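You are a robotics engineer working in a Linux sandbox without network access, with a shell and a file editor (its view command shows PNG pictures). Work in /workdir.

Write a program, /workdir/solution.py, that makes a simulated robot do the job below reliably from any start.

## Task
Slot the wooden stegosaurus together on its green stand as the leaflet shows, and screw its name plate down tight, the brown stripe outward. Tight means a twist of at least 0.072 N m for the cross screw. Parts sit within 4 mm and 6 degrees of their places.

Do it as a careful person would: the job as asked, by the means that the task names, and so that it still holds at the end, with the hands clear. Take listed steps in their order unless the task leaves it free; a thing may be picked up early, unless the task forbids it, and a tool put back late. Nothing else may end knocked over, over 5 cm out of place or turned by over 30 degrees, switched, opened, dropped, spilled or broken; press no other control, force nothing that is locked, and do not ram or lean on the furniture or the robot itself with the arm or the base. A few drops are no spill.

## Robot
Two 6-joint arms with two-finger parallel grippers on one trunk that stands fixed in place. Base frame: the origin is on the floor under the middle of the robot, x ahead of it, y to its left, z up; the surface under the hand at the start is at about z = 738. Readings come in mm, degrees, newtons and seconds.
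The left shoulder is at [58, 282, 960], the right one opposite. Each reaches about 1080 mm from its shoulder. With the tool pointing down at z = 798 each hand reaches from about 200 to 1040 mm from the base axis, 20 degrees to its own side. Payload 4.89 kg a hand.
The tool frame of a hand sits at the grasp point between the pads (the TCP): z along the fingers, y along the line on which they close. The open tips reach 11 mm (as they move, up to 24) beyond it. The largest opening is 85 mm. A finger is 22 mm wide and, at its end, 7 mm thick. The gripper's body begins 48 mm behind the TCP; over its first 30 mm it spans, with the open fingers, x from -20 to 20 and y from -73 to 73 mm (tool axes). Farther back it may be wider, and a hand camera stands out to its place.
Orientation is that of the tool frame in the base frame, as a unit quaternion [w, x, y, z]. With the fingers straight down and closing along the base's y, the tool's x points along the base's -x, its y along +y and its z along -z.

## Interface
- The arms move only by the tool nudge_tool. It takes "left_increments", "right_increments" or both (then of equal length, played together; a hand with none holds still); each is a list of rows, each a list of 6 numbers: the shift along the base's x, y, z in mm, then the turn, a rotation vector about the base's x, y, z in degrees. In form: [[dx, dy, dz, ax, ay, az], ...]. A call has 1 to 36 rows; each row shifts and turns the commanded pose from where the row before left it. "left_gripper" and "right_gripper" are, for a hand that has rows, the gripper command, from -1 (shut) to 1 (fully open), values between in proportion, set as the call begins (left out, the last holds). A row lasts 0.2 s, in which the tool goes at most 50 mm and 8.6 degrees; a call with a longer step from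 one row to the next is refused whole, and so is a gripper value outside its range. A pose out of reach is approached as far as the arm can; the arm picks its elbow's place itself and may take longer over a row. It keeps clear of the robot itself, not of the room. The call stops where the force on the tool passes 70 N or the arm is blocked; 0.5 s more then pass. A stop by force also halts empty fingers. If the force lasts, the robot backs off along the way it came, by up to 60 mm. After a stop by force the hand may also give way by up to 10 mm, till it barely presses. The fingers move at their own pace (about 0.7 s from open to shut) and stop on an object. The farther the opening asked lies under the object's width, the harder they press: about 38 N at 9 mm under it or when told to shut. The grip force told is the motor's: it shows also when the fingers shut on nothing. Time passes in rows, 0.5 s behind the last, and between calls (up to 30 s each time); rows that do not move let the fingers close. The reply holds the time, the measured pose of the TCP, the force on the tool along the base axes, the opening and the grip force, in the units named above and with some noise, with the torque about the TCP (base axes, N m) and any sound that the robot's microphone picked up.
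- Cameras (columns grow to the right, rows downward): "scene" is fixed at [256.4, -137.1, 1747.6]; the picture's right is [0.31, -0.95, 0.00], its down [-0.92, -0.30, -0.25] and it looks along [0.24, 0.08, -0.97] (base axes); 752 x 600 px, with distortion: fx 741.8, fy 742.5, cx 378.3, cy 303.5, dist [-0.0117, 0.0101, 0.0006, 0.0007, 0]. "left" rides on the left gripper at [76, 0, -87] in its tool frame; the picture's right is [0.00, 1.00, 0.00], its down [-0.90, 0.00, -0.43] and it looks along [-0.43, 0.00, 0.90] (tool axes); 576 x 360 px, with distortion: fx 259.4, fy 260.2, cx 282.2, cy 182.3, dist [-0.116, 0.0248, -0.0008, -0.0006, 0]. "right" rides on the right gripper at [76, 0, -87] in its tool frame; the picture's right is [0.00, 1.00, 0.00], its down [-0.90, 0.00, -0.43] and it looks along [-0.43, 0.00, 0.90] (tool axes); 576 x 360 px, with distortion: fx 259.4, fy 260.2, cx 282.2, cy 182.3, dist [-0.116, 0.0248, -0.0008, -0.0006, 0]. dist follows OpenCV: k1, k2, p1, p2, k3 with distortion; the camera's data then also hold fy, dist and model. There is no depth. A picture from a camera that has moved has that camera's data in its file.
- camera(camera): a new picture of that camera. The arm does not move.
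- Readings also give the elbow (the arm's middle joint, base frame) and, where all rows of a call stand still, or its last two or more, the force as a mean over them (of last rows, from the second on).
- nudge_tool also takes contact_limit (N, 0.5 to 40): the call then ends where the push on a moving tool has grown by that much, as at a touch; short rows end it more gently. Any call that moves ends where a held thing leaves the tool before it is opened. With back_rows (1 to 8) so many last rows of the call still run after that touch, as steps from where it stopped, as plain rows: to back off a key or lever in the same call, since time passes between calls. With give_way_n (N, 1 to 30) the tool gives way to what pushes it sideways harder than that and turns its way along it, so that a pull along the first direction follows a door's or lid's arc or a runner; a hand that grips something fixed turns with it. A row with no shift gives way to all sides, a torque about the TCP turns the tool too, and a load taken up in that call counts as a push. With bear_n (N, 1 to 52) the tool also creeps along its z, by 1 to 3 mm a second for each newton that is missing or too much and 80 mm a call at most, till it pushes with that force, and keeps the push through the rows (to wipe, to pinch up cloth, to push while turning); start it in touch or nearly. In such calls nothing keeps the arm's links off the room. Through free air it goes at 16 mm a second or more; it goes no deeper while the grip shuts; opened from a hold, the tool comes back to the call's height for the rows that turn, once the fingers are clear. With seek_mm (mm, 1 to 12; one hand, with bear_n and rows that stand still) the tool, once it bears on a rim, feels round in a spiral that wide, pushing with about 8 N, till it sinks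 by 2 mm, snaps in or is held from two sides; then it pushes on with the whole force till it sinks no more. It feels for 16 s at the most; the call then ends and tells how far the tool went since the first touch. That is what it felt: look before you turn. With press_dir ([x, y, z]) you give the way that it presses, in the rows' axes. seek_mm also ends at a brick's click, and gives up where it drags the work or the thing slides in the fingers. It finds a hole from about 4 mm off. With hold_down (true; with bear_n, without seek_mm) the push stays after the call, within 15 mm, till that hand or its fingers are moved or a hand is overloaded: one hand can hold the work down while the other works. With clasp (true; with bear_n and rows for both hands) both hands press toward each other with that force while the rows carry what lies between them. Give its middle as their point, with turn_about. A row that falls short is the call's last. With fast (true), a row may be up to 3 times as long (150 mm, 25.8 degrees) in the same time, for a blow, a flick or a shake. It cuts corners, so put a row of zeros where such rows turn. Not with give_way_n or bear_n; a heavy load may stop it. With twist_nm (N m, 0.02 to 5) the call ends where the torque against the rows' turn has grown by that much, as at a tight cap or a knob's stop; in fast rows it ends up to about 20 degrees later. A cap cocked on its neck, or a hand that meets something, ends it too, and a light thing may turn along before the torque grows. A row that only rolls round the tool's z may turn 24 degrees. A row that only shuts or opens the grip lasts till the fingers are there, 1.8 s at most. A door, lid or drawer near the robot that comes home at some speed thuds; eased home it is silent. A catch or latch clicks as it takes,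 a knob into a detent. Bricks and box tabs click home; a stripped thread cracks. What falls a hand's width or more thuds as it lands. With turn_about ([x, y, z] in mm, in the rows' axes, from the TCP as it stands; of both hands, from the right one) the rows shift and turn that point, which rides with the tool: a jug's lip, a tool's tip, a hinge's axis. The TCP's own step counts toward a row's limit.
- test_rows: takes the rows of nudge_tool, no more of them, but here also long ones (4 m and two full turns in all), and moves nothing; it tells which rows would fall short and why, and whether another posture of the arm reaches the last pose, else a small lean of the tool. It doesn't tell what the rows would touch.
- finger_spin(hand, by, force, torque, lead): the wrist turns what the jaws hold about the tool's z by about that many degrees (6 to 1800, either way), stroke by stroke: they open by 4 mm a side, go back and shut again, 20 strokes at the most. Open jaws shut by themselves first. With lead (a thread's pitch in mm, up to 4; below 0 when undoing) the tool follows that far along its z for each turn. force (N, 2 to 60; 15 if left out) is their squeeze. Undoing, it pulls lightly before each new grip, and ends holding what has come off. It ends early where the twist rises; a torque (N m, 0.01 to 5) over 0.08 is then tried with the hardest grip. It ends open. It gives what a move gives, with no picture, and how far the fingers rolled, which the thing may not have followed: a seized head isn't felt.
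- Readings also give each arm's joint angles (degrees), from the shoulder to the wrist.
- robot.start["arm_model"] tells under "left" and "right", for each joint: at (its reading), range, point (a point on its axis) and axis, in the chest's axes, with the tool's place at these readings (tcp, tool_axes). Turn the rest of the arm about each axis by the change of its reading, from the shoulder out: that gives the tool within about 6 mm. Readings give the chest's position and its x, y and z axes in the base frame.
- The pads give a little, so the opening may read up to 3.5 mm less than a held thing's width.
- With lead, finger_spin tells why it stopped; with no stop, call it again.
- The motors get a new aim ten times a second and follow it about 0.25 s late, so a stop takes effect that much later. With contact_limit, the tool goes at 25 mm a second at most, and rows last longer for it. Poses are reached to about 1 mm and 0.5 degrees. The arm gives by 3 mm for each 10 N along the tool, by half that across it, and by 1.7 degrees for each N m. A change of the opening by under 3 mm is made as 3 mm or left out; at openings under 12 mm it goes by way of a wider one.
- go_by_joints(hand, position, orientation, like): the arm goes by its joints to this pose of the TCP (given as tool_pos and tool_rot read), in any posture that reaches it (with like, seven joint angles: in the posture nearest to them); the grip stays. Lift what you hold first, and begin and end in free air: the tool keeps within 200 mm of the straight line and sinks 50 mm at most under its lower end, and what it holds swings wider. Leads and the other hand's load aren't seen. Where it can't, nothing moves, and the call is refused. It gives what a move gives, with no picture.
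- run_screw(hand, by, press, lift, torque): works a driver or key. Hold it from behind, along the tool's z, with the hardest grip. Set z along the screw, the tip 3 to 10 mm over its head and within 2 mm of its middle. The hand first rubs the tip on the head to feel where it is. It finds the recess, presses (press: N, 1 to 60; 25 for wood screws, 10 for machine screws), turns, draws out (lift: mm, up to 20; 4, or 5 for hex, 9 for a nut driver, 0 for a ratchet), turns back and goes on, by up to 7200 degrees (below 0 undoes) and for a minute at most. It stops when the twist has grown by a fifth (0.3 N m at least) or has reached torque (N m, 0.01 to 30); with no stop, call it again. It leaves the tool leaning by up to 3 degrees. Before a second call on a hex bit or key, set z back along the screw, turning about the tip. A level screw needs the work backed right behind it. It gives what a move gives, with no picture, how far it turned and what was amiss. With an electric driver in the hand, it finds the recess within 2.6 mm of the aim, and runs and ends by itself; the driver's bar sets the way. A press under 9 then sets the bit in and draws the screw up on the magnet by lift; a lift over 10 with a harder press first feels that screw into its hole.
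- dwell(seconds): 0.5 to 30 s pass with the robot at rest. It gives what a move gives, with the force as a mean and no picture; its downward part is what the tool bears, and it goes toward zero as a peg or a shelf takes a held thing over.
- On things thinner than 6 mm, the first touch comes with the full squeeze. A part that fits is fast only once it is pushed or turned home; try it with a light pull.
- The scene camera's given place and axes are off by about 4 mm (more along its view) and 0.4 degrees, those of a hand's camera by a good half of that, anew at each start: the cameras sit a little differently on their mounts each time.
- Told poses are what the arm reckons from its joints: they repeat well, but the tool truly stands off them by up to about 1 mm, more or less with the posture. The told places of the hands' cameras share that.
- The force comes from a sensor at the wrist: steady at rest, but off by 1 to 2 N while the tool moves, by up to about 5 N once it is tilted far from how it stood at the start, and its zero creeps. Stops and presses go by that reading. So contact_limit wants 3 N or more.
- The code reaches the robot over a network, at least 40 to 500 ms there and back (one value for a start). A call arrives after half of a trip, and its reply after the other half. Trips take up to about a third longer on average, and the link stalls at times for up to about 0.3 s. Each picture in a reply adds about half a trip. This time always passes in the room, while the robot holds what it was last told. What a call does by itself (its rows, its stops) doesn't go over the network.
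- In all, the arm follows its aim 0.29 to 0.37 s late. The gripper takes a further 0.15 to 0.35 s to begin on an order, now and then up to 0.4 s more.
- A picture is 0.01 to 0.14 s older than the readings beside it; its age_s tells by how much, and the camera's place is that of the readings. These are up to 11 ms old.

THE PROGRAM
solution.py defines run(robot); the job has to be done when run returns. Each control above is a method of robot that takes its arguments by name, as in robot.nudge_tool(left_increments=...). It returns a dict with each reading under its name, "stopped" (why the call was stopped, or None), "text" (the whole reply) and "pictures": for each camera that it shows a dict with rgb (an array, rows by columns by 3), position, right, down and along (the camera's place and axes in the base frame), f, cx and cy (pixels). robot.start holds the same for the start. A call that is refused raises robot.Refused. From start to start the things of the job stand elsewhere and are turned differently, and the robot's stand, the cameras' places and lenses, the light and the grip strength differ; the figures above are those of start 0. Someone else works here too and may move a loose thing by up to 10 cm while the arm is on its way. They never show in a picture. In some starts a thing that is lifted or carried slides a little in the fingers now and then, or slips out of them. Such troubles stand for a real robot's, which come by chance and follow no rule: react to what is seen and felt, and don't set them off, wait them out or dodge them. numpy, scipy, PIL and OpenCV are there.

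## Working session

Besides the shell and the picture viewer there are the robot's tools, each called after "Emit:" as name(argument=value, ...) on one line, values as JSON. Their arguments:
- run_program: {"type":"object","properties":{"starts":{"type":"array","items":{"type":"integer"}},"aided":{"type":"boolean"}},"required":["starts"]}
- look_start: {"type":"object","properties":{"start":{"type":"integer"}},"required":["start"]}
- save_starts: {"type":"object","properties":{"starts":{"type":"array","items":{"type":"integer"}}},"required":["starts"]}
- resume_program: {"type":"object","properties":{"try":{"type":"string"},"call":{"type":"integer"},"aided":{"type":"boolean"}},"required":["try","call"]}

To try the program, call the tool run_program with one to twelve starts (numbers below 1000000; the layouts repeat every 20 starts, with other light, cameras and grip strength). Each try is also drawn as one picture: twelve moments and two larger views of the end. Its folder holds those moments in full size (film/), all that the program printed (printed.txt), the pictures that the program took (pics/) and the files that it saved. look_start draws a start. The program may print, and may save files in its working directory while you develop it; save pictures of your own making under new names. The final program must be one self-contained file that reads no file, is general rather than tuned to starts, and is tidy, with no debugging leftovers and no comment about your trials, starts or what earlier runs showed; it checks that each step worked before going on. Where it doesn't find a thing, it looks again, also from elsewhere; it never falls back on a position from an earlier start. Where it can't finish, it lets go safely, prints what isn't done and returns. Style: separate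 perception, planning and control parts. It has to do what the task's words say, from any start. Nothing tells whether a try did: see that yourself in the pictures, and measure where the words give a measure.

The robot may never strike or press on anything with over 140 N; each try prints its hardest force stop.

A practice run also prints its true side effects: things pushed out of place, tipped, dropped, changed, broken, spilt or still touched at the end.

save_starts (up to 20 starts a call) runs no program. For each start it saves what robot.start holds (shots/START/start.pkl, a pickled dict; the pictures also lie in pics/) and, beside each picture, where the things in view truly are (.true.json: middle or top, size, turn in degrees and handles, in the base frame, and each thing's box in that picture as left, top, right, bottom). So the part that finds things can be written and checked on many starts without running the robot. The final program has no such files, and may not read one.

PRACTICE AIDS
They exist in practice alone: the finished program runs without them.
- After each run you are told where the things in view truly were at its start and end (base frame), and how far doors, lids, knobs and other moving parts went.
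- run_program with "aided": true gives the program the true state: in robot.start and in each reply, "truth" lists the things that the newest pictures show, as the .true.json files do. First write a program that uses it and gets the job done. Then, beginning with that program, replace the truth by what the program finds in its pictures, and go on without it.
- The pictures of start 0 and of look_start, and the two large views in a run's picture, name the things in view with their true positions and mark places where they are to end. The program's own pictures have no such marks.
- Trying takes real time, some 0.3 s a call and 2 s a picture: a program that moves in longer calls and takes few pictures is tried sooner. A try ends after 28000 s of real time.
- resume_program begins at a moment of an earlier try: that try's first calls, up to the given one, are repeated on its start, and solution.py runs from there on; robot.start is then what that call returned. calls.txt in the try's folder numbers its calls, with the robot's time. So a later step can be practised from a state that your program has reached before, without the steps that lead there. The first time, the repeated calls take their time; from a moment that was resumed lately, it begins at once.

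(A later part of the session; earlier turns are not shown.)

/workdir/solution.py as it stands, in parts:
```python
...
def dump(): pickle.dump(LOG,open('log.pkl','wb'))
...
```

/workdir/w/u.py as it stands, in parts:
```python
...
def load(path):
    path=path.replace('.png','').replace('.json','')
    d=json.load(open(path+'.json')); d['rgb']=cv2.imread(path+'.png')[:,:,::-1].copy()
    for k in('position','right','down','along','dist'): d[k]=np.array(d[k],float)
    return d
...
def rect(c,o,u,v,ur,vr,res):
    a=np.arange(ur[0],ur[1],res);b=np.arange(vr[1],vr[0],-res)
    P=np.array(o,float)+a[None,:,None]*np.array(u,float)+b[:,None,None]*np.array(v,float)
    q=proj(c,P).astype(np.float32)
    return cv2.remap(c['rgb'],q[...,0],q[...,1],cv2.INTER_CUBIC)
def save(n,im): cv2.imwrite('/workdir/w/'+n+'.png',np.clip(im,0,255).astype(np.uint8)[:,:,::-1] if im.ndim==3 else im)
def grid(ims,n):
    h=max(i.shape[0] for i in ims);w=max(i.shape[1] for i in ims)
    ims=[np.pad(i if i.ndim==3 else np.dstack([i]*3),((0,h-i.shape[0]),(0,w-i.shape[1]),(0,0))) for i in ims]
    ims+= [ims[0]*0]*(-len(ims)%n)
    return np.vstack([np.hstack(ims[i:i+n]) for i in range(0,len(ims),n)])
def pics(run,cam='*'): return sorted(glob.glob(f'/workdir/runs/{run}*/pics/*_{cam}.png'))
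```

```bash
cd /workdir; cat runs/005*/printed.txt
```

```text
1.2 [-50.   0.   0.] 0 [-0.4 -0.2 -0.4] [-0.   -0.11  0.  ] [0.5, 0.0, -0.1]
2.4 [0. 0. 0.] 0 [-0.2 -0.2 -0.3] [0. 0. 0.] [0.6, -0.1, -0.1]
4.4 [0. 0. 0.] 0 [-0.2 -0.2 -0.3] [0. 0. 0.] [0.2, -0.2, -0.5]
5.5 [0.2 0.  0. ] 0 [-0.4 -0.2 -0.3] [0. 0. 0.] [0.2, 0.1, 0.3]
6.7 [0.2 0.  0. ] 0 [-0.6 -0.2 -0.3] [0. 0. 0.] [0.1, -0.2, 0.0]
7.8 [0.2 0.  0. ] 0 [ 0.3 -0.1 -0.4] [0. 0. 0.] [0.1, 0.3, -0.3]
8.9 [0.2 0.  0. ] 0 [ 0.  -0.1 -0.4] [0. 0. 0.] [-0.2, 0.3, -0.1]
10.0 [0.2 0.  0. ] 0 [-0.2 -0.1 -0.4] [0. 0. 0.] [0.1, 0.2, -0.1]
11.1 [-0.2  0.   0. ] 0 [ 0.  -0.1 -0.4] [0. 0. 0.] [0.0, -0.2, -0.5]
12.2 [-0.2  0.   0. ] 0 [ 0.2 -0.1 -0.4] [0. 0. 0.] [-0.5, 0.2, -0.2]
13.3 [-0.2  0.   0. ] 0 [ 0.4 -0.1 -0.4] [0. 0. 0.] [-0.1, 0.1, -0.3]
14.5 [-0.2  0.   0. ] 0 [ 0.6 -0.1 -0.4] [0. 0. 0.] [0.0, -0.3, -0.1]
15.6 [-0.2  0.   0. ] 0 [-0.5  0.  -0.4] [0. 0. 0.] [-0.1, -0.3, -0.5]
16.8 [0.  0.3 0. ] 0 [-0.4 -0.3 -0.4] [0. 0. 0.] [0.1, -0.1, -0.3]
18.0 [0.  0.3 0. ] 0 [-0.4 -0.6 -0.4] [0. 0. 0.] [0.2, -0.1, -0.3]
19.1 [0.  0.3 0. ] 0 [-0.2  0.2 -0.2] [0. 0. 0.] [0.0, -0.4, 0.0]
20.2 [0.  0.3 0. ] 0 [-0.2 -0.1 -0.2] [0. 0. 0.] [-0.2, -0.4, -0.4]
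21.3 [ 0.  0. -1.] 0 [-0.3 -0.1 -0.1] [0. 0. 0.] [-0.2, -0.4, 0.2]
22.4 [ 0.  0. -1.] 0 [-0.3 -0.2 -0.4] [0. 0. 0.] [0.3, -0.2, 0.1]
23.5 [ 0.  0. -1.] 0 [-0.3 -0.3 -0.5] [0. 0. 0.] [0.1, -0.1, 0.3]
24.6 [ 0.  0. -1.] 0 [-0.4 -0.1 -0.3] [0. 0. 0.] [-0.3, -0.4, 0.1]
25.7 [ 0.  0. -3.] 0 [-0.3 -0.   0.2] [0. 0. 0.] [0.2, 0.0, 0.0]
26.8 [ 0.  0. -3.] 0 [-0.1 -0.2  0.1] [0. 0. 0.] [-0.3, -0.4, 0.4]
27.9 [ 0.  0. -3.] 0 [-0.2  0.1  0.1] [0. 0. 0.] [-0.6, 0.4, 0.1]
29.1 [ 0.  0. -3.] 0 [-0.1  0.1  0. ] [0. 0. 0.] [-0.4, 0.0, 0.2]
30.4 [  0.   0. -10.] 0 [-0.2  0.1 -0.1] [0. 0. 0.] [-0.3, 0.0, 0.9]
31.8 [  0.   0. -10.] 0 [0.  0.1 0.3] [0. 0. 0.] [-0.1, 0.2, 0.7]
33.2 [  0.   0. -10.] 0 [-0.3 -0.1  0.1] [0. 0. 0.] [-0.5, 0.2, 1.0]
34.5 [  0.   0. -10.] 0 [-0.2  0.1 -0.1] [0. 0. 0.] [-0.3, -0.5, 0.5]
35.8 [ 0.  0. 10.] 0 [ 0.6 -0.1  0.2] [0. 0. 0.] [-0.2, -0.2, -0.4]
37.2 [ 0.  0. 10.] 0 [ 0.3 -0.   0.1] [0. 0. 0.] [-0.3, 0.0, -0.8]
38.5 [ 0.  0. 10.] 0 [ 0.1 -0.1 -0.2] [0. 0. 0.] [-0.2, -0.2, -0.2]
39.8 [ 0.  0. 10.] 0 [ 0.2 -0.   0. ] [0. 0. 0.] [-0.5, 0.0, -0.2]
42.8 [  0.   0. -10.] 0 [0.3 0.1 0. ] [0. 0. 0.] [-0.6, 0.2, 0.7]
45.7 [  0.   0. -10.] 0 [0.3 0.2 0. ] [0. 0. 0.] [-0.1, -0.2, 0.2]
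48.6 [  0.   0. -10.] 0 [-0.1  0.4  0.4] [0. 0. 0.] [-0.1, 0.3, 0.5]
51.6 [  0.   0. -10.] 0 [ 0.4  0.4 -0.2] [0. 0. 0.] [-0.5, -0.5, 1.2]
54.5 [ 0.  0. 10.] 0 [-0.1  0.3  0.5] [0. 0. 0.] [-0.3, 0.3, -0.2]
57.4 [ 0.  0. 10.] 0 [ 0.1 -0.1 -0.1] [0. 0. 0.] [0.2, -0.4, -0.4]
60.4 [ 0.  0. 10.] 0 [-0.3 -0.1 -0.3] [0. 0. 0.] [-0.2, -0.1, -0.1]
63.3 [ 0.  0. 10.] 0 [ 0.  -0.1  0.3] [0. 0. 0.] [0.0, 0.2, -0.5]
65.0 [  0.   0. -10.] 0 [-0.1 -0.2  0.3] [0. 0. 0.] [-0.4, -0.1, 0.9]
66.7 [  0.   0. -10.] 0 [0.1 0.1 0.1] [0.   0.   0.11] [-0.1, -0.2, 0.9]
68.5 [  0.   0. -10.] 0 [-0.1  0.2  0. ] [0. 0. 0.] [-0.2, 0.1, 0.6]
69.8 [ 0. 50.  0.] 0 [-0.2 -0.2  0.3] [-0.23  0.    0.  ] [0.0, -0.2, 0.1]
71.1 [  0. -50.   0.] 0 [-0.2  0.2  0.4] [ 0.11 -0.    0.11] [0.0, -0.1, 0.0]
72.4 [ 0. 50.  0.] 0 [-0.3 -0.3  0. ] [-0.23  0.    0.  ] [-0.1, 0.0, -0.5]
73.8 [  0. -50.   0.] 0 [-0.3 -0.1 -0.2] [ 0.11 -0.    0.11] [-0.3, 0.2, 0.5]
```

```bash
cd /workdir/w; cat >> u.py <<'E'
def rectg(c,o,u,v,ur,vr,res,step=10,gain=1):
    im=np.clip(rect(c,o,u,v,ur,vr,res).astype(float)*gain,0,255).astype(np.uint8); ov=im.copy()
    for a in np.arange(np.ceil(ur[0]/step)*step,ur[1],step):
        x=int(round((a-ur[0])/res)); cv2.line(ov,(x,0),(x,im.shape[0]),(0,255,255),1)
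    for b in np.arange(np.ceil(vr[0]/step)*step,vr[1],step):
        y=int(round((vr[1]-b)/res)); cv2.line(ov,(0,y),(im.shape[1],y),(0,255,255),1)
    im=cv2.addWeighted(im,.78,ov,.22,0)
    for a in np.arange(np.ceil(ur[0]/step)*step,ur[1],step):
        cv2.putText(im,'%d'%a,(int((a-ur[0])/res)-8,10),0,.33,(255,255,0),1)
    for b in np.arange(np.ceil(vr[0]/step)*step,vr[1],step):
        cv2.putText(im,'%d'%b,(0,int((vr[1]-b)/res)+3),0,.33,(255,255,0),1)
    return im
def ax(d): return np.array([np.cos(np.radians(d)),np.sin(np.radians(d)),0])
def log(run): return pickle.load(open(glob.glob(f'/workdir/runs/{run}*/log.pkl')[0],'rb'))
E
python3 -c "
from u import *
L=log('004');P=[load(p) for p in pics('003','right')[1:]]
a=rectg(L[0]['pic'],[439,-73,757],ax(-86),ax(4),(-110,110),(-70,70),.25)
b=rectg(P[15],[304,-106,765],ax(-92),ax(-2),(-155,145),(-40,40),.25)
c=rectg(L[17]['pic'],[430,-30,980],[1,0,0],[0,-.7071,.7071],(-40,40),(-50,90),.25)
save('a',np.vstack([np.hstack([a,c]),b]))
"
```

```text
(no output)
```

View /workdir/w/a.png

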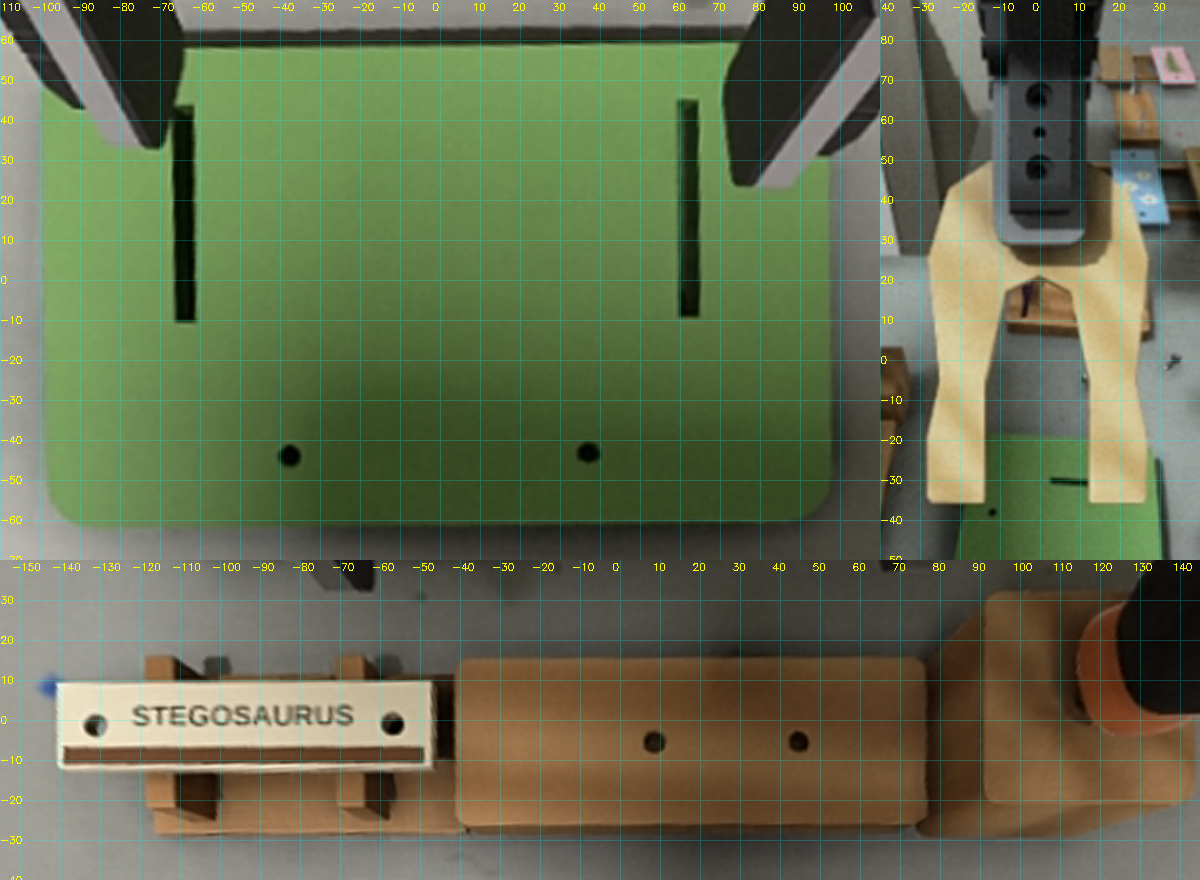

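```bash
mkdir -p /workdir/w/src; cd /workdir/w; cat > src/00_head.py <<'E'
"""Builds the wooden stegosaurus on its stand and screws its name plate down.

Parts of this file, in order: geometry, shapes, perception, planning, control, the job.
Lengths are in mm, angles in degrees and poses are 4 x 4 matrices in the base frame.
"""
import itertools

import cv2
import numpy as np
from scipy.spatial.transform import Rotation

E
cat > src/10_geom.py <<'E'

# ======================================================================================
# Geometry
# ======================================================================================

UP = np.array([0.0, 0.0, 1.0])


def shift(x=0.0, y=0.0, z=0.0):
    pose = np.eye(4)
    pose[:3, 3] = x, y, z
    return pose


def turn(x=0.0, y=0.0, z=0.0):
    """The turn by a rotation vector."""
    pose = np.eye(4)
    pose[:3, :3] = cv2.Rodrigues(np.radians(np.array([x, y, z], float)))[0]
    return pose


def inverse(pose):
    result = np.eye(4)
    result[:3, :3] = pose[:3, :3].T
    result[:3, 3] = -pose[:3, :3].T @ pose[:3, 3]
    return result


def apply(pose, points):
    return np.asarray(points, float) @ pose[:3, :3].T + pose[:3, 3]


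def norm(vectors):
    return np.linalg.norm(vectors, axis=-1)


def unit(vectors):
    vectors = np.asarray(vectors, float)
    return vectors / np.maximum(norm(vectors), 1e-9)[..., None]


def frame(origin, z, y):
    """The pose at origin with this z axis and a y axis as near to y as may be."""
    pose = shift(*origin)
    z = unit(z)
    x = unit(np.cross(y, z))
    pose[:3, :3] = np.c_[x, np.cross(z, x), z]
    return pose


def heading(degrees):
    return np.array([np.cos(np.radians(degrees)), np.sin(np.radians(degrees)), 0.0])


def bearing(vector):
    return float(np.degrees(np.arctan2(vector[1], vector[0])))


def angle_between(a, b):
    return float(np.degrees(np.arccos(np.clip(unit(a) @ unit(b), -1, 1))))


def rotation_between(start, end):
    """The rotation vector, in base axes, that turns one pose into the other."""
    return Rotation.from_matrix(end[:3, :3] @ start[:3, :3].T).as_rotvec(degrees=True)


def gap(a, b):
    """The distance and the angle between two poses."""
    return float(norm(a[:3, 3] - b[:3, 3])), float(norm(rotation_between(a, b)))


def blend(start, end, share):
    pose = turn(*rotation_between(start, end) * share) @ start
    pose[:3, 3] = start[:3, 3] + share * (end[:3, 3] - start[:3, 3])
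    return pose


def raised(pose, height):
    return shift(z=height) @ pose


def pointing_down(position, yaw=0.0, pitch=0.0):
    """A tool pose; yaw is the way its camera faces, and pitch leans the fingers that way."""
    return shift(*position) @ turn(z=yaw) @ turn(y=180 - pitch)

E
cat > src/45_chain.py <<'E'

class Chain:
    """The joints of one arm, kept in the posture that it starts in."""

    def __init__(self, model, chest):
        self.used = [i for i, axis in enumerate(model["axis"]) if norm(axis) > 0.5]
        self.rest = np.array(model["at"], float)[self.used]
        self.limits = np.array(model["range"], float)[self.used] + [5, -5]
        self.limits[4] = 18, 162
        self.points = apply(chest, np.array(model["point"])[self.used])
        self.axes = unit(np.array(model["axis"])[self.used]) @ chest[:3, :3].T
        self.rest_tool = chest @ frame(model["tcp"], model["tool_axes"][2], model["tool_axes"][1])

    def forward(self, joints):
        """The tool's pose, and a point on and the direction of each joint's axis."""
        motion, points, axes = np.eye(4), [], []
        for point, axis, angle in zip(self.points, self.axes, joints - self.rest):
            points.append(apply(motion, point))
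            axes.append(motion[:3, :3] @ axis)
            step = turn(*axis * angle)
            step[:3, 3] = point - step[:3, :3] @ point
            motion = motion @ step
        return motion @ self.rest_tool, np.array(points), np.array(axes)

    def solve(self, pose, strict=True):
        """Joint angles for a tool pose, or None where the arm can't take it."""
        joints = self.rest.copy()
        for _ in range(40):
            tool, points, axes = self.forward(joints)
            miss = np.r_[(pose[:3, 3] - tool[:3, 3]) / 300, np.cross(tool[:3, 2], pose[:3, 2])]
            if norm(miss) < 1e-4:
                break
            swing = axes[:5] - np.outer(axes[:5] @ tool[:3, 2], tool[:3, 2])
            slope = np.c_[np.cross(axes[:5], tool[:3, 3] - points[:5]) / 300, swing].T
            step = np.linalg.solve(slope.T @ slope + 1e-4 * np.eye(5), slope.T @ miss)
            joints[:5] += np.degrees(step) * min(1.0, 0.5 / np.abs(step).max())
        roll = np.arctan2(np.cross(tool[:3, 0], pose[:3, 0]) @ axes[5], tool[:3, 0] @ pose[:3, 0])
        joints[5] = (joints[5] + np.degrees(roll) + 180) % 360 - 180
        within = np.all(joints >= self.limits[:, 0]) and np.all(joints <= self.limits[:, 1])
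        return joints if not strict or (within and norm(miss) < 1e-3) else None

    def way(self, start, end, step, swing):
        """Poses on the straight line from start to end, rolling the way round that the wrist can."""
        distance, angle = gap(start, end)
        first, last = self.solve(start, False), self.solve(end, False)
        if angle < 25 and abs(first[5] - last[5]) < 120:
            count = int(max(1, np.ceil(distance / step), np.ceil(angle / swing)))
            return [blend(start, end, (i + 1) / count) for i in range(count)]
        errors = [inverse(self.forward(joints)[0]) @ pose for joints, pose in ((first, start), (last, end))]
        count = int(max(np.ceil(distance / step), np.ceil(angle / swing), 1))
        while True:
            poses = []
            for share in np.linspace(0, 1, count + 1):
                pose = self.forward(first + share * (last - first))[0] @ blend(*errors, share)
                pose[:3, 3] = start[:3, 3] + share * (end[:3, 3] - start[:3, 3])
                poses.append(pose)
            widest = max(gap(a, b)[1] for a, b in zip(poses, poses[1:]))
            if widest <= swing:
                return poses[1:]
            count = int(np.ceil(count * widest / swing))

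E
cat > exp_base.py <<'E'
import pickle
LOG=[];TAG=['']
CAMERA=frame([76,0,-87],[-.4305,0,.9026],[-.9026,0,-.4305])
class A:
    def __init__(s,robot,h):
        s.r=robot;s.h=h;st=robot.start
        m=st['arm_model'][h]
        s.chain=Chain(m,shift(0,0,960)); s.upd(st); s.aim=s.T.copy()
    def upd(s,d):
        A.last=d;s.d=d;q=d[s.h+'_tool_rot'];s.T=shift(*d[s.h+'_tool_pos']);s.T[:3,:3]=Rotation.from_quat([*q[1:],q[0]]).as_matrix(); return d
    def move(s,*Ts,grip=None,step=45,swing=8,still=0,**k):
        P=[s.aim]
        for T in Ts:
            if s.chain.solve(T) is None: print('UNREACH',s.chain.solve(T,False).round())
            P+=s.chain.way(P[-1],T,step,swing)
        rows=[list(map(float,np.r_[b[:3,3]-a[:3,3],rotation_between(a,b)])) for a,b in zip(P,P[1:])]+[[0.]*6]*still
        while rows:
            a={s.h+'_increments':rows[:36]}; rows=rows[36:]
            if grip is not None: a[s.h+'_gripper']=float(grip/42.5-1)
            d=s.upd(s.r.nudge_tool(**a,**k))
            if d['stopped']: break
        s.aim=P[-1];g=gap(s.T,s.aim)
        ex=[l for l in d['text'].split('\n') if not l.startswith(('t:','left_','right_','chest')) and 'joints allow' not in l]
        if ex or k or grip is not None or g[0]>1.5: print(s.h,d['t'],'at',s.T[:3,3].round(1),'err',(s.T[:3,3]-s.aim[:3,3]).round(1),'%.1f'%g[1],'F',d[s.h+'_contact_force'],'w',d[s.h+'_width'],d[s.h+'_gripper_force'],[e[:260] for e in ex])
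        if d['stopped'] or g[0]>3 or g[1]>2 or 'bear_n' in k: s.aim=s.T.copy()
        return d
    def grip(s,w): return s.move(grip=w,still=1)
    def cam(s,tgt,along,down,dist): return frame(np.array(tgt)-unit(along)*dist,along,down)@inverse(CAMERA)
    def view(s,tgt,yaw,pitch,dist):
        T=pointing_down([0,0,0],yaw,pitch); return shift(*(np.array(tgt)-apply(T@CAMERA,[0,0,dist])))@T
    def look(s,*T):
        s.move(*T,still=1); return s.shot()
    def shot(s,cam=None):
        cam=cam or s.h
        d=s.r.camera(camera=cam); LOG.append(dict(tag=TAG[0],h=cam,pic=d['pictures'][cam],st={k:v for k,v in A.last.items() if k!='pictures'},truth=d.get('truth'))); return d
def run(robot):
    try: go(robot)
    finally: pickle.dump(LOG,open('log.pkl','wb')); print('.\n'*1500)
E
cat > mk.sh <<'E'
#!/bin/bash
cd /workdir/w; cat src/00_head.py src/10_geom.py src/45_chain.py exp_base.py - > ../solution.py
E
chmod +x mk.sh; python3 -c "
from u import *
from scipy.spatial.transform import Rotation as R
L=log('004');o=[]
for l in L:
    h=l['h'];q=l['st'][h+'_tool_rot'];M=R.from_quat([*q[1:],q[0]]).as_matrix();p=l['pic']
    o.append(np.r_[M.T@(p['position']-l['st'][h+'_tool_pos']),M.T@p['along'],M.T@p['right']])
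print(np.mean(o,0).round(4),np.std(o,0).round(4))
"
./mk.sh <<'E'
def go(robot):
    L=A(robot,'left');R=A(robot,'right')
    home={L:pointing_down([450,330,1030]),R:pointing_down([450,-380,1030])}
    L.move(home[L]);R.move(home[R])
    for H,c,yaw in ((L,[483,217,800],12),(R,[463,-327,800],6)):
        TAG[0]='rack'
        for dy,pit,d,dx in ((0,25,200,25),(0,25,200,-35),(25,20,220,0),(-25,20,220,0),(80,0,220,0),(0,-25,230,0)):
            H.look(H.view(c+heading(yaw)*dx,yaw+dy,pit,d))
        H.move(home[H])
    S=np.array([450,-30,980.])
    def fetch(n,H,top,yaw,dep,w=22):
        TAG[0]=n;print('==',n)
        G=pointing_down(np.array(top,float)+[0,0,24.4-dep],yaw)
        H.move(raised(G,170),raised(G,50),grip=w); H.shot(); H.move(G,step=10,contact_limit=8); H.grip(0); H.move(raised(G,25),step=5); H.shot(); H.move(raised(G,190)); return G
    def back(H,G,w=22):
        H.move(raised(G,190),raised(G,14)); H.move(still=3,bear_n=8,seek_mm=2); H.grip(w); H.move(raised(G,170))
    def show(H,B,off,views,flip=False):
        sg=1 if H is R else -1
        T=shift(*S)@turn(x=45*sg)@turn(y=180)@shift(z=-off); H.move(T)
        for rot,dx,d in views:
            al=apply(turn(*T[:3,2]*rot),-T[:3,1]*sg)
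            B.look(B.cam(S+T[:3,0]*dx,al,[1,0,0],d))
        return T
    for n,H,B,top,yaw,dep in [('tall',L,R,[550,232,846],12,22),('yellow',L,R,[505,222,834],12,16),('red',L,R,[460,212,823],12,16),('blue',L,R,[416,202,809],12,14),('tail',R,L,np.array([418,-332,793])+heading(96)*22,6,14)]:
        G=fetch(n,H,top,yaw+(90 if H is R else -90),dep,16)
        show(H,B,50,[(0,0,175),(20 if H is L else -20,0,175)])
        B.move(home[B]); back(H,G,16); H.move(home[H])
    G=fetch('bone',R,[560,-30,833],0,22)
    TAG[0]='rest'; R.move(home[R])
    for yaw,pit in ((0,20),(-60,15),(0,-25)): L.look(L.view([560,-26,775],yaw,pit,200))
    L.move(home[L],grip=85);TAG[0]='bone'
    show(R,L,40,[(0,-90,175),(0,0,175),(0,90,175),(0,0,260)])
    L.move(home[L])
    R.move(raised(G,190),raised(G,30)); R.move(G,step=3,contact_limit=6);R.grip(22);R.move(raised(G,150),home[R],grip=85)
    TAG[0]='head'
    for yaw,pit in ((43,20),(-47,15),(-137,10),(0,-25)): L.look(raised(L.view([408,76,752],yaw,pit,190),60),L.view([408,76,752],yaw,pit,190)); L.move(raised(L.aim,60))
    G=fetch('head',L,[408,76,764],-47,12,40)
    T=show(L,R,25,[(0,0,165)])
    R.look(R.cam(S,[0,1,0],[1,0,0],220))
    L.move(shift(*S)@turn(z=25)@turn(x=-90)@turn(y=180)@shift(z=-25))
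    R.look(R.cam(S,-L.aim[:3,2],[-1,0,0],220) if False else R.cam(S,[0.35,1,0],[1,0,0],160))
    R.move(home[R]); L.move(raised(G,190),raised(G,1));L.grip(40);L.move(raised(G,190))
    TAG[0]='grip'
    for w in (85,22,0):
        L.move(pointing_down([520,100,950],90),grip=w,still=4)
        R.look(R.cam([520,100,1000],[0.25,1,-.15],[1,0,0],260))
    L.move(pointing_down([520,100,950],0)); R.shot()
    R.look(R.cam([520,100,1060],[0.25,1,-.15],[1,0,0],400))
E
```

```text
[ 7.53635e+01  7.21700e-01 -8.64121e+01 -4.30400e-01  1.00000e-04
  9.02600e-01  9.00000e-04  1.00000e+00  3.00000e-04] [0.355  0.2768 0.2114 0.001  0.0011 0.0005 0.001  0.     0.0011]
```

Emit:
run_program(starts=[6], aided=true)

```text
start 6: the program ran to its end; ended at 403 s after 191 calls; force stops 0; side effects: none; picture: runs/006_start6/film.png
truly, at the start (base frame, mm): dinosaur stand middle [439.0, -73.0, 749.0], turned -86.0 degrees; short leg frame middle [509.0, -323.0, 787.0], turned 6.0 degrees; tall leg frame middle [550.0, 232.0, 795.0], turned 12.0 degrees; red rib middle [460.0, 212.0, 784.0], turned 12.0 degrees; orange rib middle [463.0, -327.0, 794.0], turned 6.0 degrees; yellow rib middle [505.0, 222.0, 789.0], turned 12.0 degrees; blue rib middle [416.0, 202.0, 777.0], turned 12.0 degrees; tail spike piece middle [418.0, -332.0, 769.0], turned 6.0 degrees; dinosaur backbone middle [560.0, -40.0, 793.0], turned -90.0 degrees; dinosaur head middle [408.0, 76.0, 752.0], turned -47.0 degrees; name plate middle [308.0, -10.0, 763.0], turned -92.0 degrees; cross screw middle [467.0, -234.0, 744.0], turned 23.0 degrees; cross screw middle [537.0, -257.0, 744.0], turned 137.0 degrees; backbone rest middle [560.0, -26.0, 771.0], turned -90.0 degrees; slotted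 stand middle [483.0, 217.0, 748.0], turned -78.0 degrees; stegosaurus leaflet middle [737.0, -47.0, 873.0], turned -90.0 degrees
truly, at the end (base frame, mm): dinosaur stand middle [439.0, -73.0, 749.0], turned -86.0 degrees; short leg frame middle [512.0, -327.0, 787.0], turned 8.0 degrees; tall leg frame middle [552.0, 231.0, 795.0], turned 12.0 degrees; red rib middle [462.0, 212.0, 784.0], turned 12.0 degrees; orange rib middle [469.0, -333.0, 794.0], turned 8.0 degrees; yellow rib middle [507.0, 221.0, 789.0], turned 12.0 degrees; blue rib middle [417.0, 202.0, 777.0], turned 12.0 degrees; tail spike piece middle [441.0, -336.0, 762.0], turned 8.0 degrees; dinosaur backbone middle [560.0, -40.0, 793.0], turned -90.0 degrees; dinosaur head middle [476.0, 111.0, 752.0], turned -53.0 degrees; name plate middle [308.0, -10.0, 763.0], turned -92.0 degrees; cross screw middle [467.0, -234.0, 744.0], turned 23.0 degrees; cross screw middle [537.0, -257.0, 744.0], turned 137.0 degrees; slotted stand middle [485.0, 217.0, 748.0], turned -78.0 degrees; backbone rest middle [560.0, -26.0, 771.0], turned -90.0 degrees; stegosaurus leaflet middle [737.0, -47.0, 873.0], turned -90.0 degrees

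.
.
.
.
.
.
.
.
.
.
.
.
.
.
.
.
.
.
.
.
.
.
.
.
.
.
.
.
.
.
.
.
.
.
.
.
.
.
.
.
.
.
.
.
.
.
.
.
.
.
.
.
.
.
.
.
.
.
.
.
.
.
.
.
.
.
.
.
.
.
.
.
.
.
.
.
.
.
.
.
.
.
.
.
.
.
.
.
.
.
.
.
.
.
.
.
.
.
.
.
.
.
.
.
.
.
.
.
.
.
.
.
.
.
.
.
.
.
.
.
.
.
.
.
.
.
.
.
.
.
.
.
.
.
.
.
.
.
.
.
.
.
.
.
.
.
.
.
.
.
.
.
.
.
.
.
.
.
.
.
.
.
.
.
.
.
.
.
.
.
.
.
.
.
.
.
.
.
.
.
.
.
.
.
.
.
.
.
.
.
.
.
.
.
.
.
.
.
.
.
.
.
.
.
.
.
.
.
.
.
.
.
.
.
.
.
.
.
.
.
.
.
.
.
.
.
.
.
.
.
.
.
.
.
.
.
.
.
.
.
.
.
.
.
.
.
.
.
.
.
.
.
.
.
.
.
.
.
.
.
.
.
.
.
.
.
.
.
.
.
.
.
.
.
.
.
.
.
.
.
.
.
.
.
.
.
.
.
.
.
.
.
.
.
.
.
.
.
.
.
.
.
.
.
.
.
.
.
.
.
.
.
.
.
.
.
.
.
.
.
.
.
.
.
.
.
.
.
.
.
.
.
.
.
.
.
.
.
.
.
.
.
.
.
.
.
.
.
.
.
.
.
.
.
.
.
.
.
.
.
.
.
.
.
.
.
.
.
.
.
.
.
.
.
.
.
.
.
.
.
.
.
.
.
.
.
.
.
.
.
.
.
.
.
.
.
.
.
.
.
.
.
.
.
.
.
.
.
.
.
.
.
.
.
.
.
.
.
.
.
.
.
.
.
.
.
.
.
.
.
.
.
.
.
.
.
.
.
.
.
.
.
.
.
.
.
.
.
.
.
.
.
.
.
.
.
.
.
.
.
.
.
.
.
.
.
.
.
.
.
.
.
.
.
.
.
.
.
.
.
.
.
.
.
.
.
.
.
.
.
.
.
.
.
.
.
.
.
.
.
.
.
.
.
.
.
.
.
.
.
.
.
.
.
.
.
.
.
.
.
.
.
.
.
.
.
.
.
.
.
.
.
.
.
.
.
.
.
.
.
.
.
.
.
.
.
.
.
.
.
.
.
.
.
.
.
.
.
.
.
.
.
.
.
.
.
.
.
.
.
.
.
.
.
.
.
.
.
.
.
.
.
.
.
.
.
.
.
.
.
.
.
.
.
.
.
.
.
.
.
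.
.
.
.
.
.
.
.
.
.
.
.
.
.
.
.
.
.
.
.
.
.
.
.
.
.
.
.
.
.
.
.
.
.
.
.
.
.
.
.
.
.
.
.
.
.
.
.
.
.
.
.
.
.
.
.
.
.
.
.
.
.
.
.
.
.
.
.
.
.
.
.
.
.
.
.
.
.
.
.
.
.
.
.
.
.
.
.
.
.
.
.
.
.
.
.
.
.
.
.
.
.
.
.
.
.
.
.
.
.
.
.
.
.
.
.
.
.
.
.
.
.
.
.
.
.
.
.
.
.
.
.
.
.
.
.
.
.
.
.
.
.
.
.
.
.
.
.
.
.
.
.
.
.
.
.
.
.
.
.
.
.
.
.
.
.
.
.
.
.
.
.
.
.
.
.
.
.
.
.
.
.
.
.
.
.
.
.
.
.
.
.
.
.
.
.
.
.
.
.
.
.
.
.
.
.
.
.
.
.
.
.
.
.
.
.
.
.
.
.
.
.
.
.
.
.
.
.
.
.
.
.
.
.
.
.
.
.
.
.
.
.
.
.
.
.
.
.
.
.
.
.
.
.
.
.
.
.
.
.
.
.
.
.
.
.
.
.
.
.
.
.
.
.
.
.
.
.
.
.
.
.
.
.
.
.
.
.
.
.
.
.
.
.
.
.
.
.
.
.
.
.
.
.
.
.
.
.
.
.
.
.
.
.
.
.
.
.
.
.
.
.
.
.
.
.
.
.
.
.
.
.
.
.
.
.
.
.
.
.
.
.
.
.
.
.
.
.
.
.
.
.
.
.
.
.
.
.
.
.
.
.
.
.
.
.
.
.
.
.
.
.
.
.
.
.
.
.
.
.
.
.
.
.
.
.
.
.
.
.
.
.
.
.
.
.
.
.
.
.
.
.
.
.
.
.
.
.
.
.
.
.
.
.
.
.
.
.
.
.
.
.
.
.
.
.
.
.
.
.
.
.
.
.
.
.
.
.
.
.
.
.
.
.
.
.
.
.
.
.
.
.
.
.
.
.
.
.
.
.
.
.
.
.
.
.
.
.
.
.
.
.
.
.
.
.
.
.
.
.
.
.
.
.
.
.
.
.
.
.
.
.
.
.
.
.
.
.
.
.
.
.
.
.
.
.
.
.
.
.
.
.
.
.
.
.
.
.
.
.
.
.
.
.
.
.
.
.
.
.
.
.
.
.
.
.
.
.
.
.
.
.
.
.
.
.
.
.
.
.
.
.
.
.
.
.
.
.
.
.
.
.
.
.
.
.
.
.
.
.
.
.
.
.
.
.
.
.
.
.
.
.
.
.
.
.
.
.
.
.
.
.
.
.
.
.
.
.
.
.
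.
.
.
.
.
.
.
.
.
.
.
.
.
.
.
.
.
.
.
.
.
.
.
.
.
.
.
.
.
.
.
.
.
.
.
.
.
.
.
.
.
.
.
.
.
.
.
.
.
```

```bash
cd /workdir; grep -v '^\.$' runs/006*/printed.txt | grep -v '\[\]$' | cut -c1-420
```

```text
UNREACH [-17. -23. 161. 161.  81. -21.]
right 27.6 at [ 395.1 -334.2  880.3] err [15.3  1.5 -0.2] 0.3 F [-0.9, 1.0, 0.7] w 85.1 0.0 ["right hand out of reach, approached as far as the arm can: row 2 (row 2: the arm would meet the robot's body; short by 15.0 mm and 0.0 degrees)"]
== tall
left 78.3 at [551.5 233.2 848. ] err [  1.5   1.2 -14.4] 0.7 F [0.0, 0.6, 0.9] w 4.9 30.0 ['the left tool went since the first touch: [2.0, -0.3, -9.9]', 'stopped in row 3 (left hand): it sank and bears again, or is held from two sides; the commanded pose is now the measured one']
== yellow
left 119.8 at [507.2 222.  842. ] err [  2.2   0.  -14.4] 0.3 F [0.1, 0.3, 1.1] w 4.9 30.2 ['the left tool went since the first touch: [1.7, 0.0, -10.2]', 'stopped in row 3 (left hand): it sank and bears again, or is held from two sides; the commanded pose is now the measured one']
== red
left 161.2 at [461.6 212.3 831.7] err [  1.6   0.3 -13.7] 0.2 F [0.1, 0.2, 0.7] w 4.9 30.1 ['the left tool went since the first touch: [0.9, 0.5, -10.2]', 'stopped in row 3 (left hand): it sank and bears again, or is held from two sides; the commanded pose is now the measured one']
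== blue
left 201.7 at [418.  202.2 819.3] err [  2.    0.2 -14.1] 0.4 F [0.2, 0.2, 1.0] w 4.9 30.3 ['the left tool went since the first touch: [2.0, 0.3, -10.1]', 'stopped in row 3 (left hand): it sank and bears again, or is held from two sides; the commanded pose is now the measured one']
== tail
right 255.1 at [ 415.1 -310.1  810. ] err [-0.6  0.  -7.4] 1.0 F [-0.8, 2.0, 8.9] w 4.9 29.2 ['the right tool went since the first touch: [0.1, 0.3, -2.5]']
== bone
right 268.5 at [559.4 -30.5 856.7] err [-0.6 -0.5 21.3] 0.4 F [-0.7, -0.4, 1.8] w 22.0 0.5 ["stopped in row 4 (right hand): the force on the tool changed by as much as was asked; the commanded pose now lies on the row's line, as far along as the tool got"]
right 309.2 at [559.4 -30.1 856.5] err [-0.6 -0.1 21.1] 0.4 F [-0.6, -0.1, 0.9] w 0.0 25.0 ["stopped in row 5 (right hand): the force on the tool changed by as much as was asked; the commanded pose now lies on the row's line, as far along as the tool got"]
== head
UNREACH [ -6.  20. 116.  46.  12. -90.]
UNREACH [  0.  17. 108.  72.  14. -53.]
UNREACH [  0.  17. 108.  72.  14. -53.]
UNREACH [  0.  17. 108.  72.  14. -53.]
```

```bash
cd /workdir/w; python3 - <<'E'
s=open('exp_base.py').read()
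s=s.replace("""    try: go(robot)
    finally: pickle.dump(LOG,open('log.pkl','wb')); print('.\\n'*1500)""","""    import contextlib
    with open('out.txt','w') as f, contextlib.redirect_stdout(f):
        try: go(robot)
        finally: pickle.dump(LOG,open('log.pkl','wb'))""")
open('exp_base.py','w').write(s)
E
python3 -c "
from u import *
L=log('006')
print([(i,l['tag'],l['h'][0]) for i,l in enumerate(L) if i==0 or L[i-1]['tag']!=l['tag']],len(L))
print([(i,t['centre']) for i,l in enumerate(L) for t in (l['truth'] or []) if t['name']=='dinosaur head' and i%4==0])
from scipy.spatial.transform import Rotation as R
ims=[]
for i,h in ((14,'left'),(18,'left'),(22,'left'),(26,'left'),(30,'right')):
    l=L[i];q=l['st'][h+'_tool_rot'];M=R.from_quat([*q[1:],q[0]]).as_matrix();p=np.array(l['st'][h+'_tool_pos'])
    s=np.sign((l['pic']['position']-p)@M[:,1])
    ims.append(rectg(l['pic'],p+M[:,1]*2.5*s+M[:,2]*24.4+(M[:,0]*22 if i==30 else 0),M[:,0],-M[:,2],(-35,35),(-90,30),.2,gain=1.2))
save('a',np.hstack(ims))
save('b',grid([L[i]['pic']['rgb'].transpose(1,0,2) for i in (-5,-4,-3,-2)],4))
"
```

```text
[(0, 'rack', 'l'), (12, 'tall', 'l'), (16, 'yellow', 'l'), (20, 'red', 'l'), (24, 'blue', 'l'), (28, 'tail', 'r'), (32, 'bone', 'r'), (34, 'rest', 'l'), (37, 'bone', 'l'), (41, 'head', 'l'), (50, 'grip', 'r')] 55
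[(0, [408.0, 76.0, 752.0]), (4, [408.0, 76.0, 752.0]), (8, [408.0, 76.0, 752.0]), (12, [408.0, 76.0, 752.0]), (16, [408.0, 76.0, 752.0]), (20, [408.0, 76.0, 752.0]), (24, [408.0, 76.0, 752.0]), (28, [408.0, 76.0, 752.0]), (32, [408.0, 76.0, 752.0]), (36, [408.0, 76.0, 752.0]), (40, [408.0, 76.0, 752.0]), (44, [476.0, 111.0, 752.0]), (48, [476.0, 111.0, 752.0]), (52, [476.0, 111.0, 752.0])]
```

View /workdir/w/a.png

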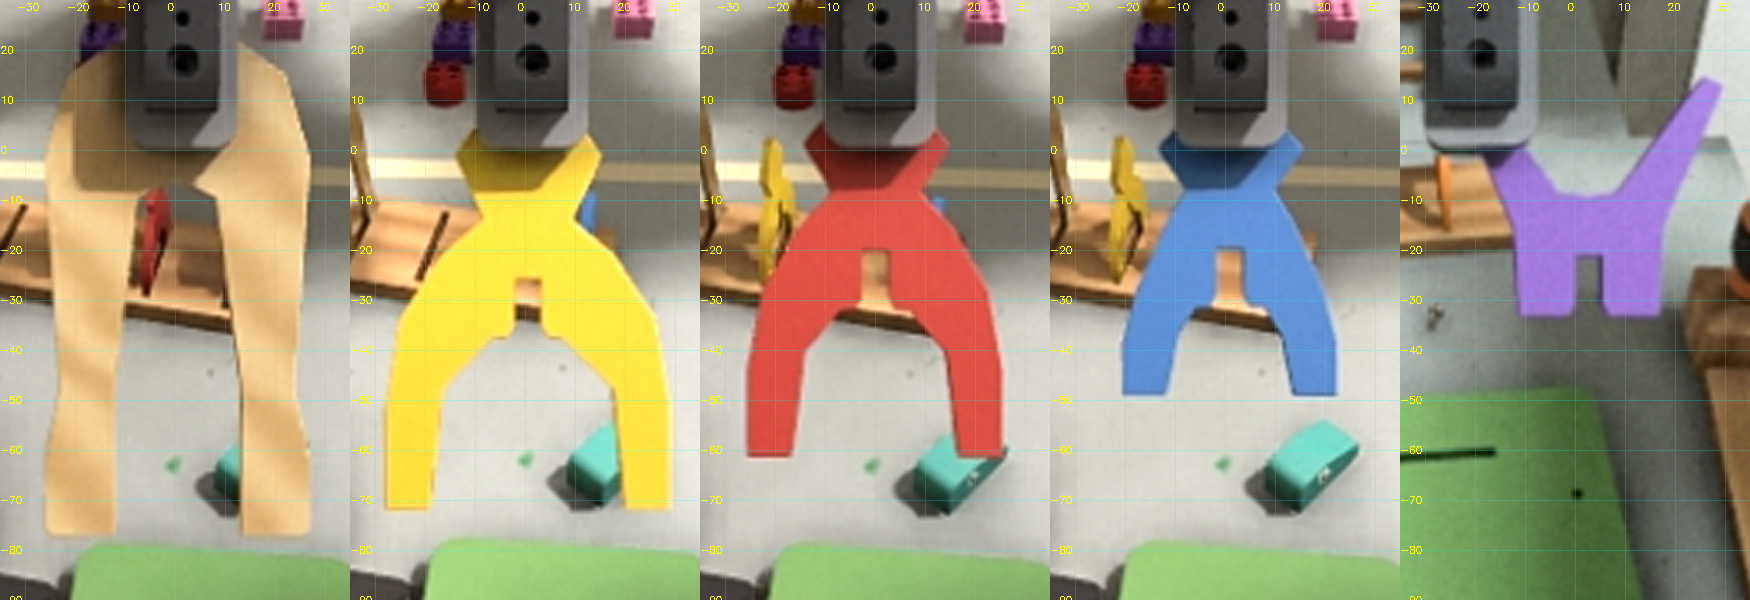

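View /workdir/w/b.png

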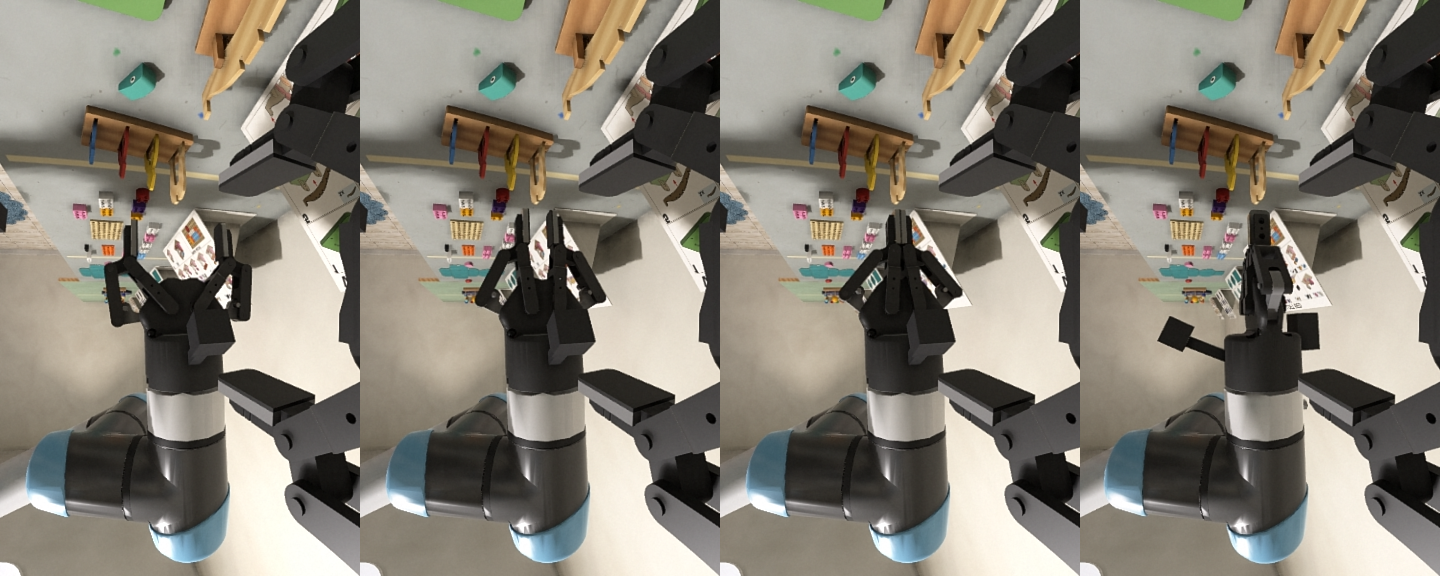

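```bash
cd /workdir/w; cat >> u.py <<'E'
def tool(l,h):
    from scipy.spatial.transform import Rotation as R
    q=l['st'][h+'_tool_rot'];T=np.eye(4);T[:3,:3]=R.from_quat([*q[1:],q[0]]).as_matrix();T[:3,3]=l['st'][h+'_tool_pos'];return T
E
python3 -c "
from u import *
L=log('006');P=[load(p) for p in pics('003','right')[1:]]
ims=[]
for i,k in ((-5,1),(-4,1),(-3,1),(-2,0)):
    T=tool(L[i],'left'); c=dict(L[i]['pic']); c['rgb']=(255*(c['rgb']/255.)**.6).astype(np.uint8)
    ims.append(rectg(c,T[:3,3],T[:3,k],-T[:3,2],(-90,20) if k else (-80,120),(-35,170),.33))
a=np.hstack(ims)
b=rectg(L[34]['pic'],[557.5,-40,753],[0,-1,0],[0,0,1],(-160,160),(-15,90),.2)
save('a',grid([a,b],1))
"
```

```text
(no output)
```

View /workdir/w/a.png

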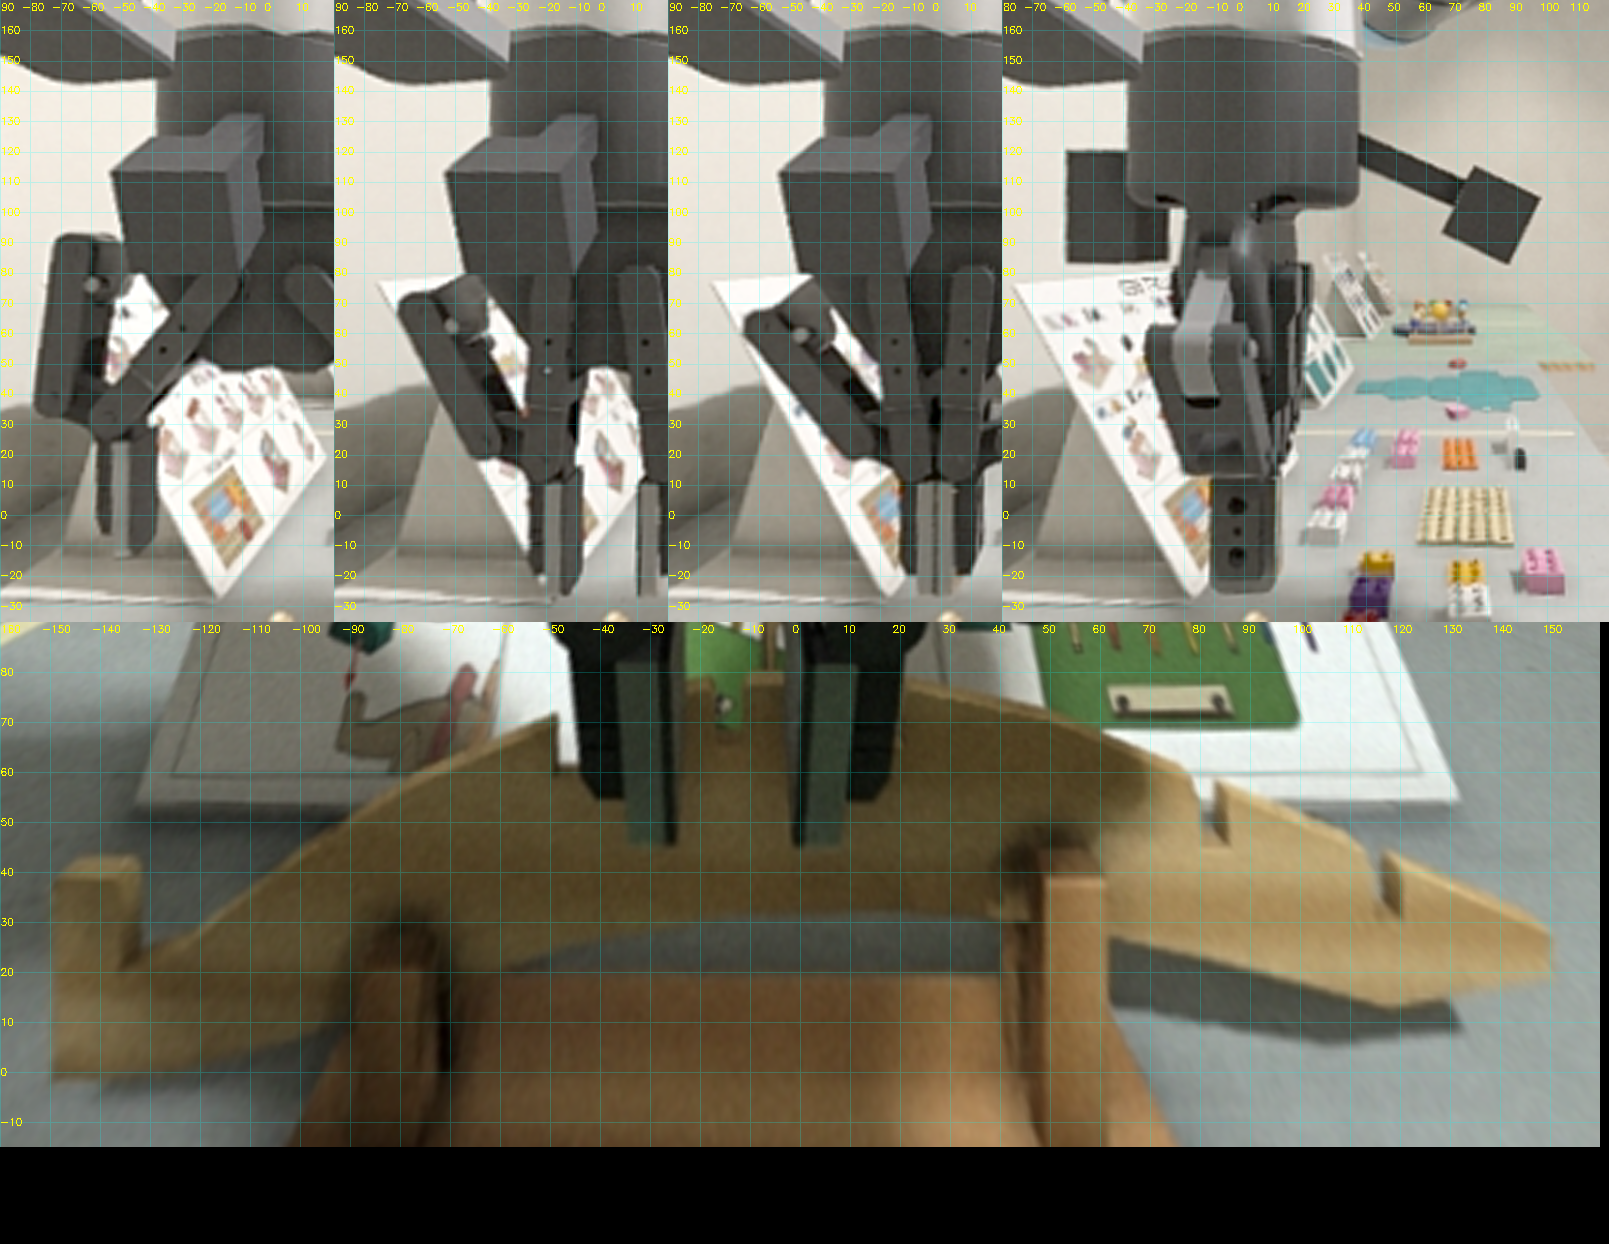

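```bash
cd /workdir/w; python3 -c "
from u import *
L=log('006');P=[load(p) for p in pics('003','right')[1:]]
ims=[]
for i,c,yaw,h in ((0,[550,232,745],12,101),(0,[505,222,745],12,89),(1,[460,212,745],12,78),(1,[416,202,745],12,64),(6,[509,-323,745],6,84),(7,[463,-327,745],6,98)):
    ims.append(rectg(L[i]['pic'],c-ax(yaw)*2.5,ax(yaw-90),[0,0,1],(-25,25),(h-35,h+10),.2))
a=np.hstack(ims)
l=log('004')[22];T=tool(l,'right')
o=rectg(l['pic'],T[:3,3]+T[:3,1]*2.5+T[:3,2]*24.4,T[:3,0],-T[:3,2],(-35,35),(-85,5),.25)
b=grid([o,rectg(P[17],[467,-234,744.5],[1,0,0],[0,1,0],(-15,15),(-15,15),.1,5),rectg(P[17],[537,-257,744.5],[1,0,0],[0,1,0],(-15,15),(-15,15),.1,5),rectg(L[41]['pic'],[408,76,741]-ax(43)*11,ax(-47),[0,0,1],(-30,30),(-10,40),.2),rectg(P[16],[300,-214,741],[0,-1,0],[0,0,1],(-35,35),(10,115),.3)],5)
c=grid([L[i]['pic']['rgb'][::-1,::-1][60:330,40:540] for i in (35,36,5)],3)
save('a',grid([np.vstack([np.pad(x,((0,0),(0,1500-x.shape[1]),(0,0))) for x in (a,b,c)])],1))
"
```

```text
(no output)
```

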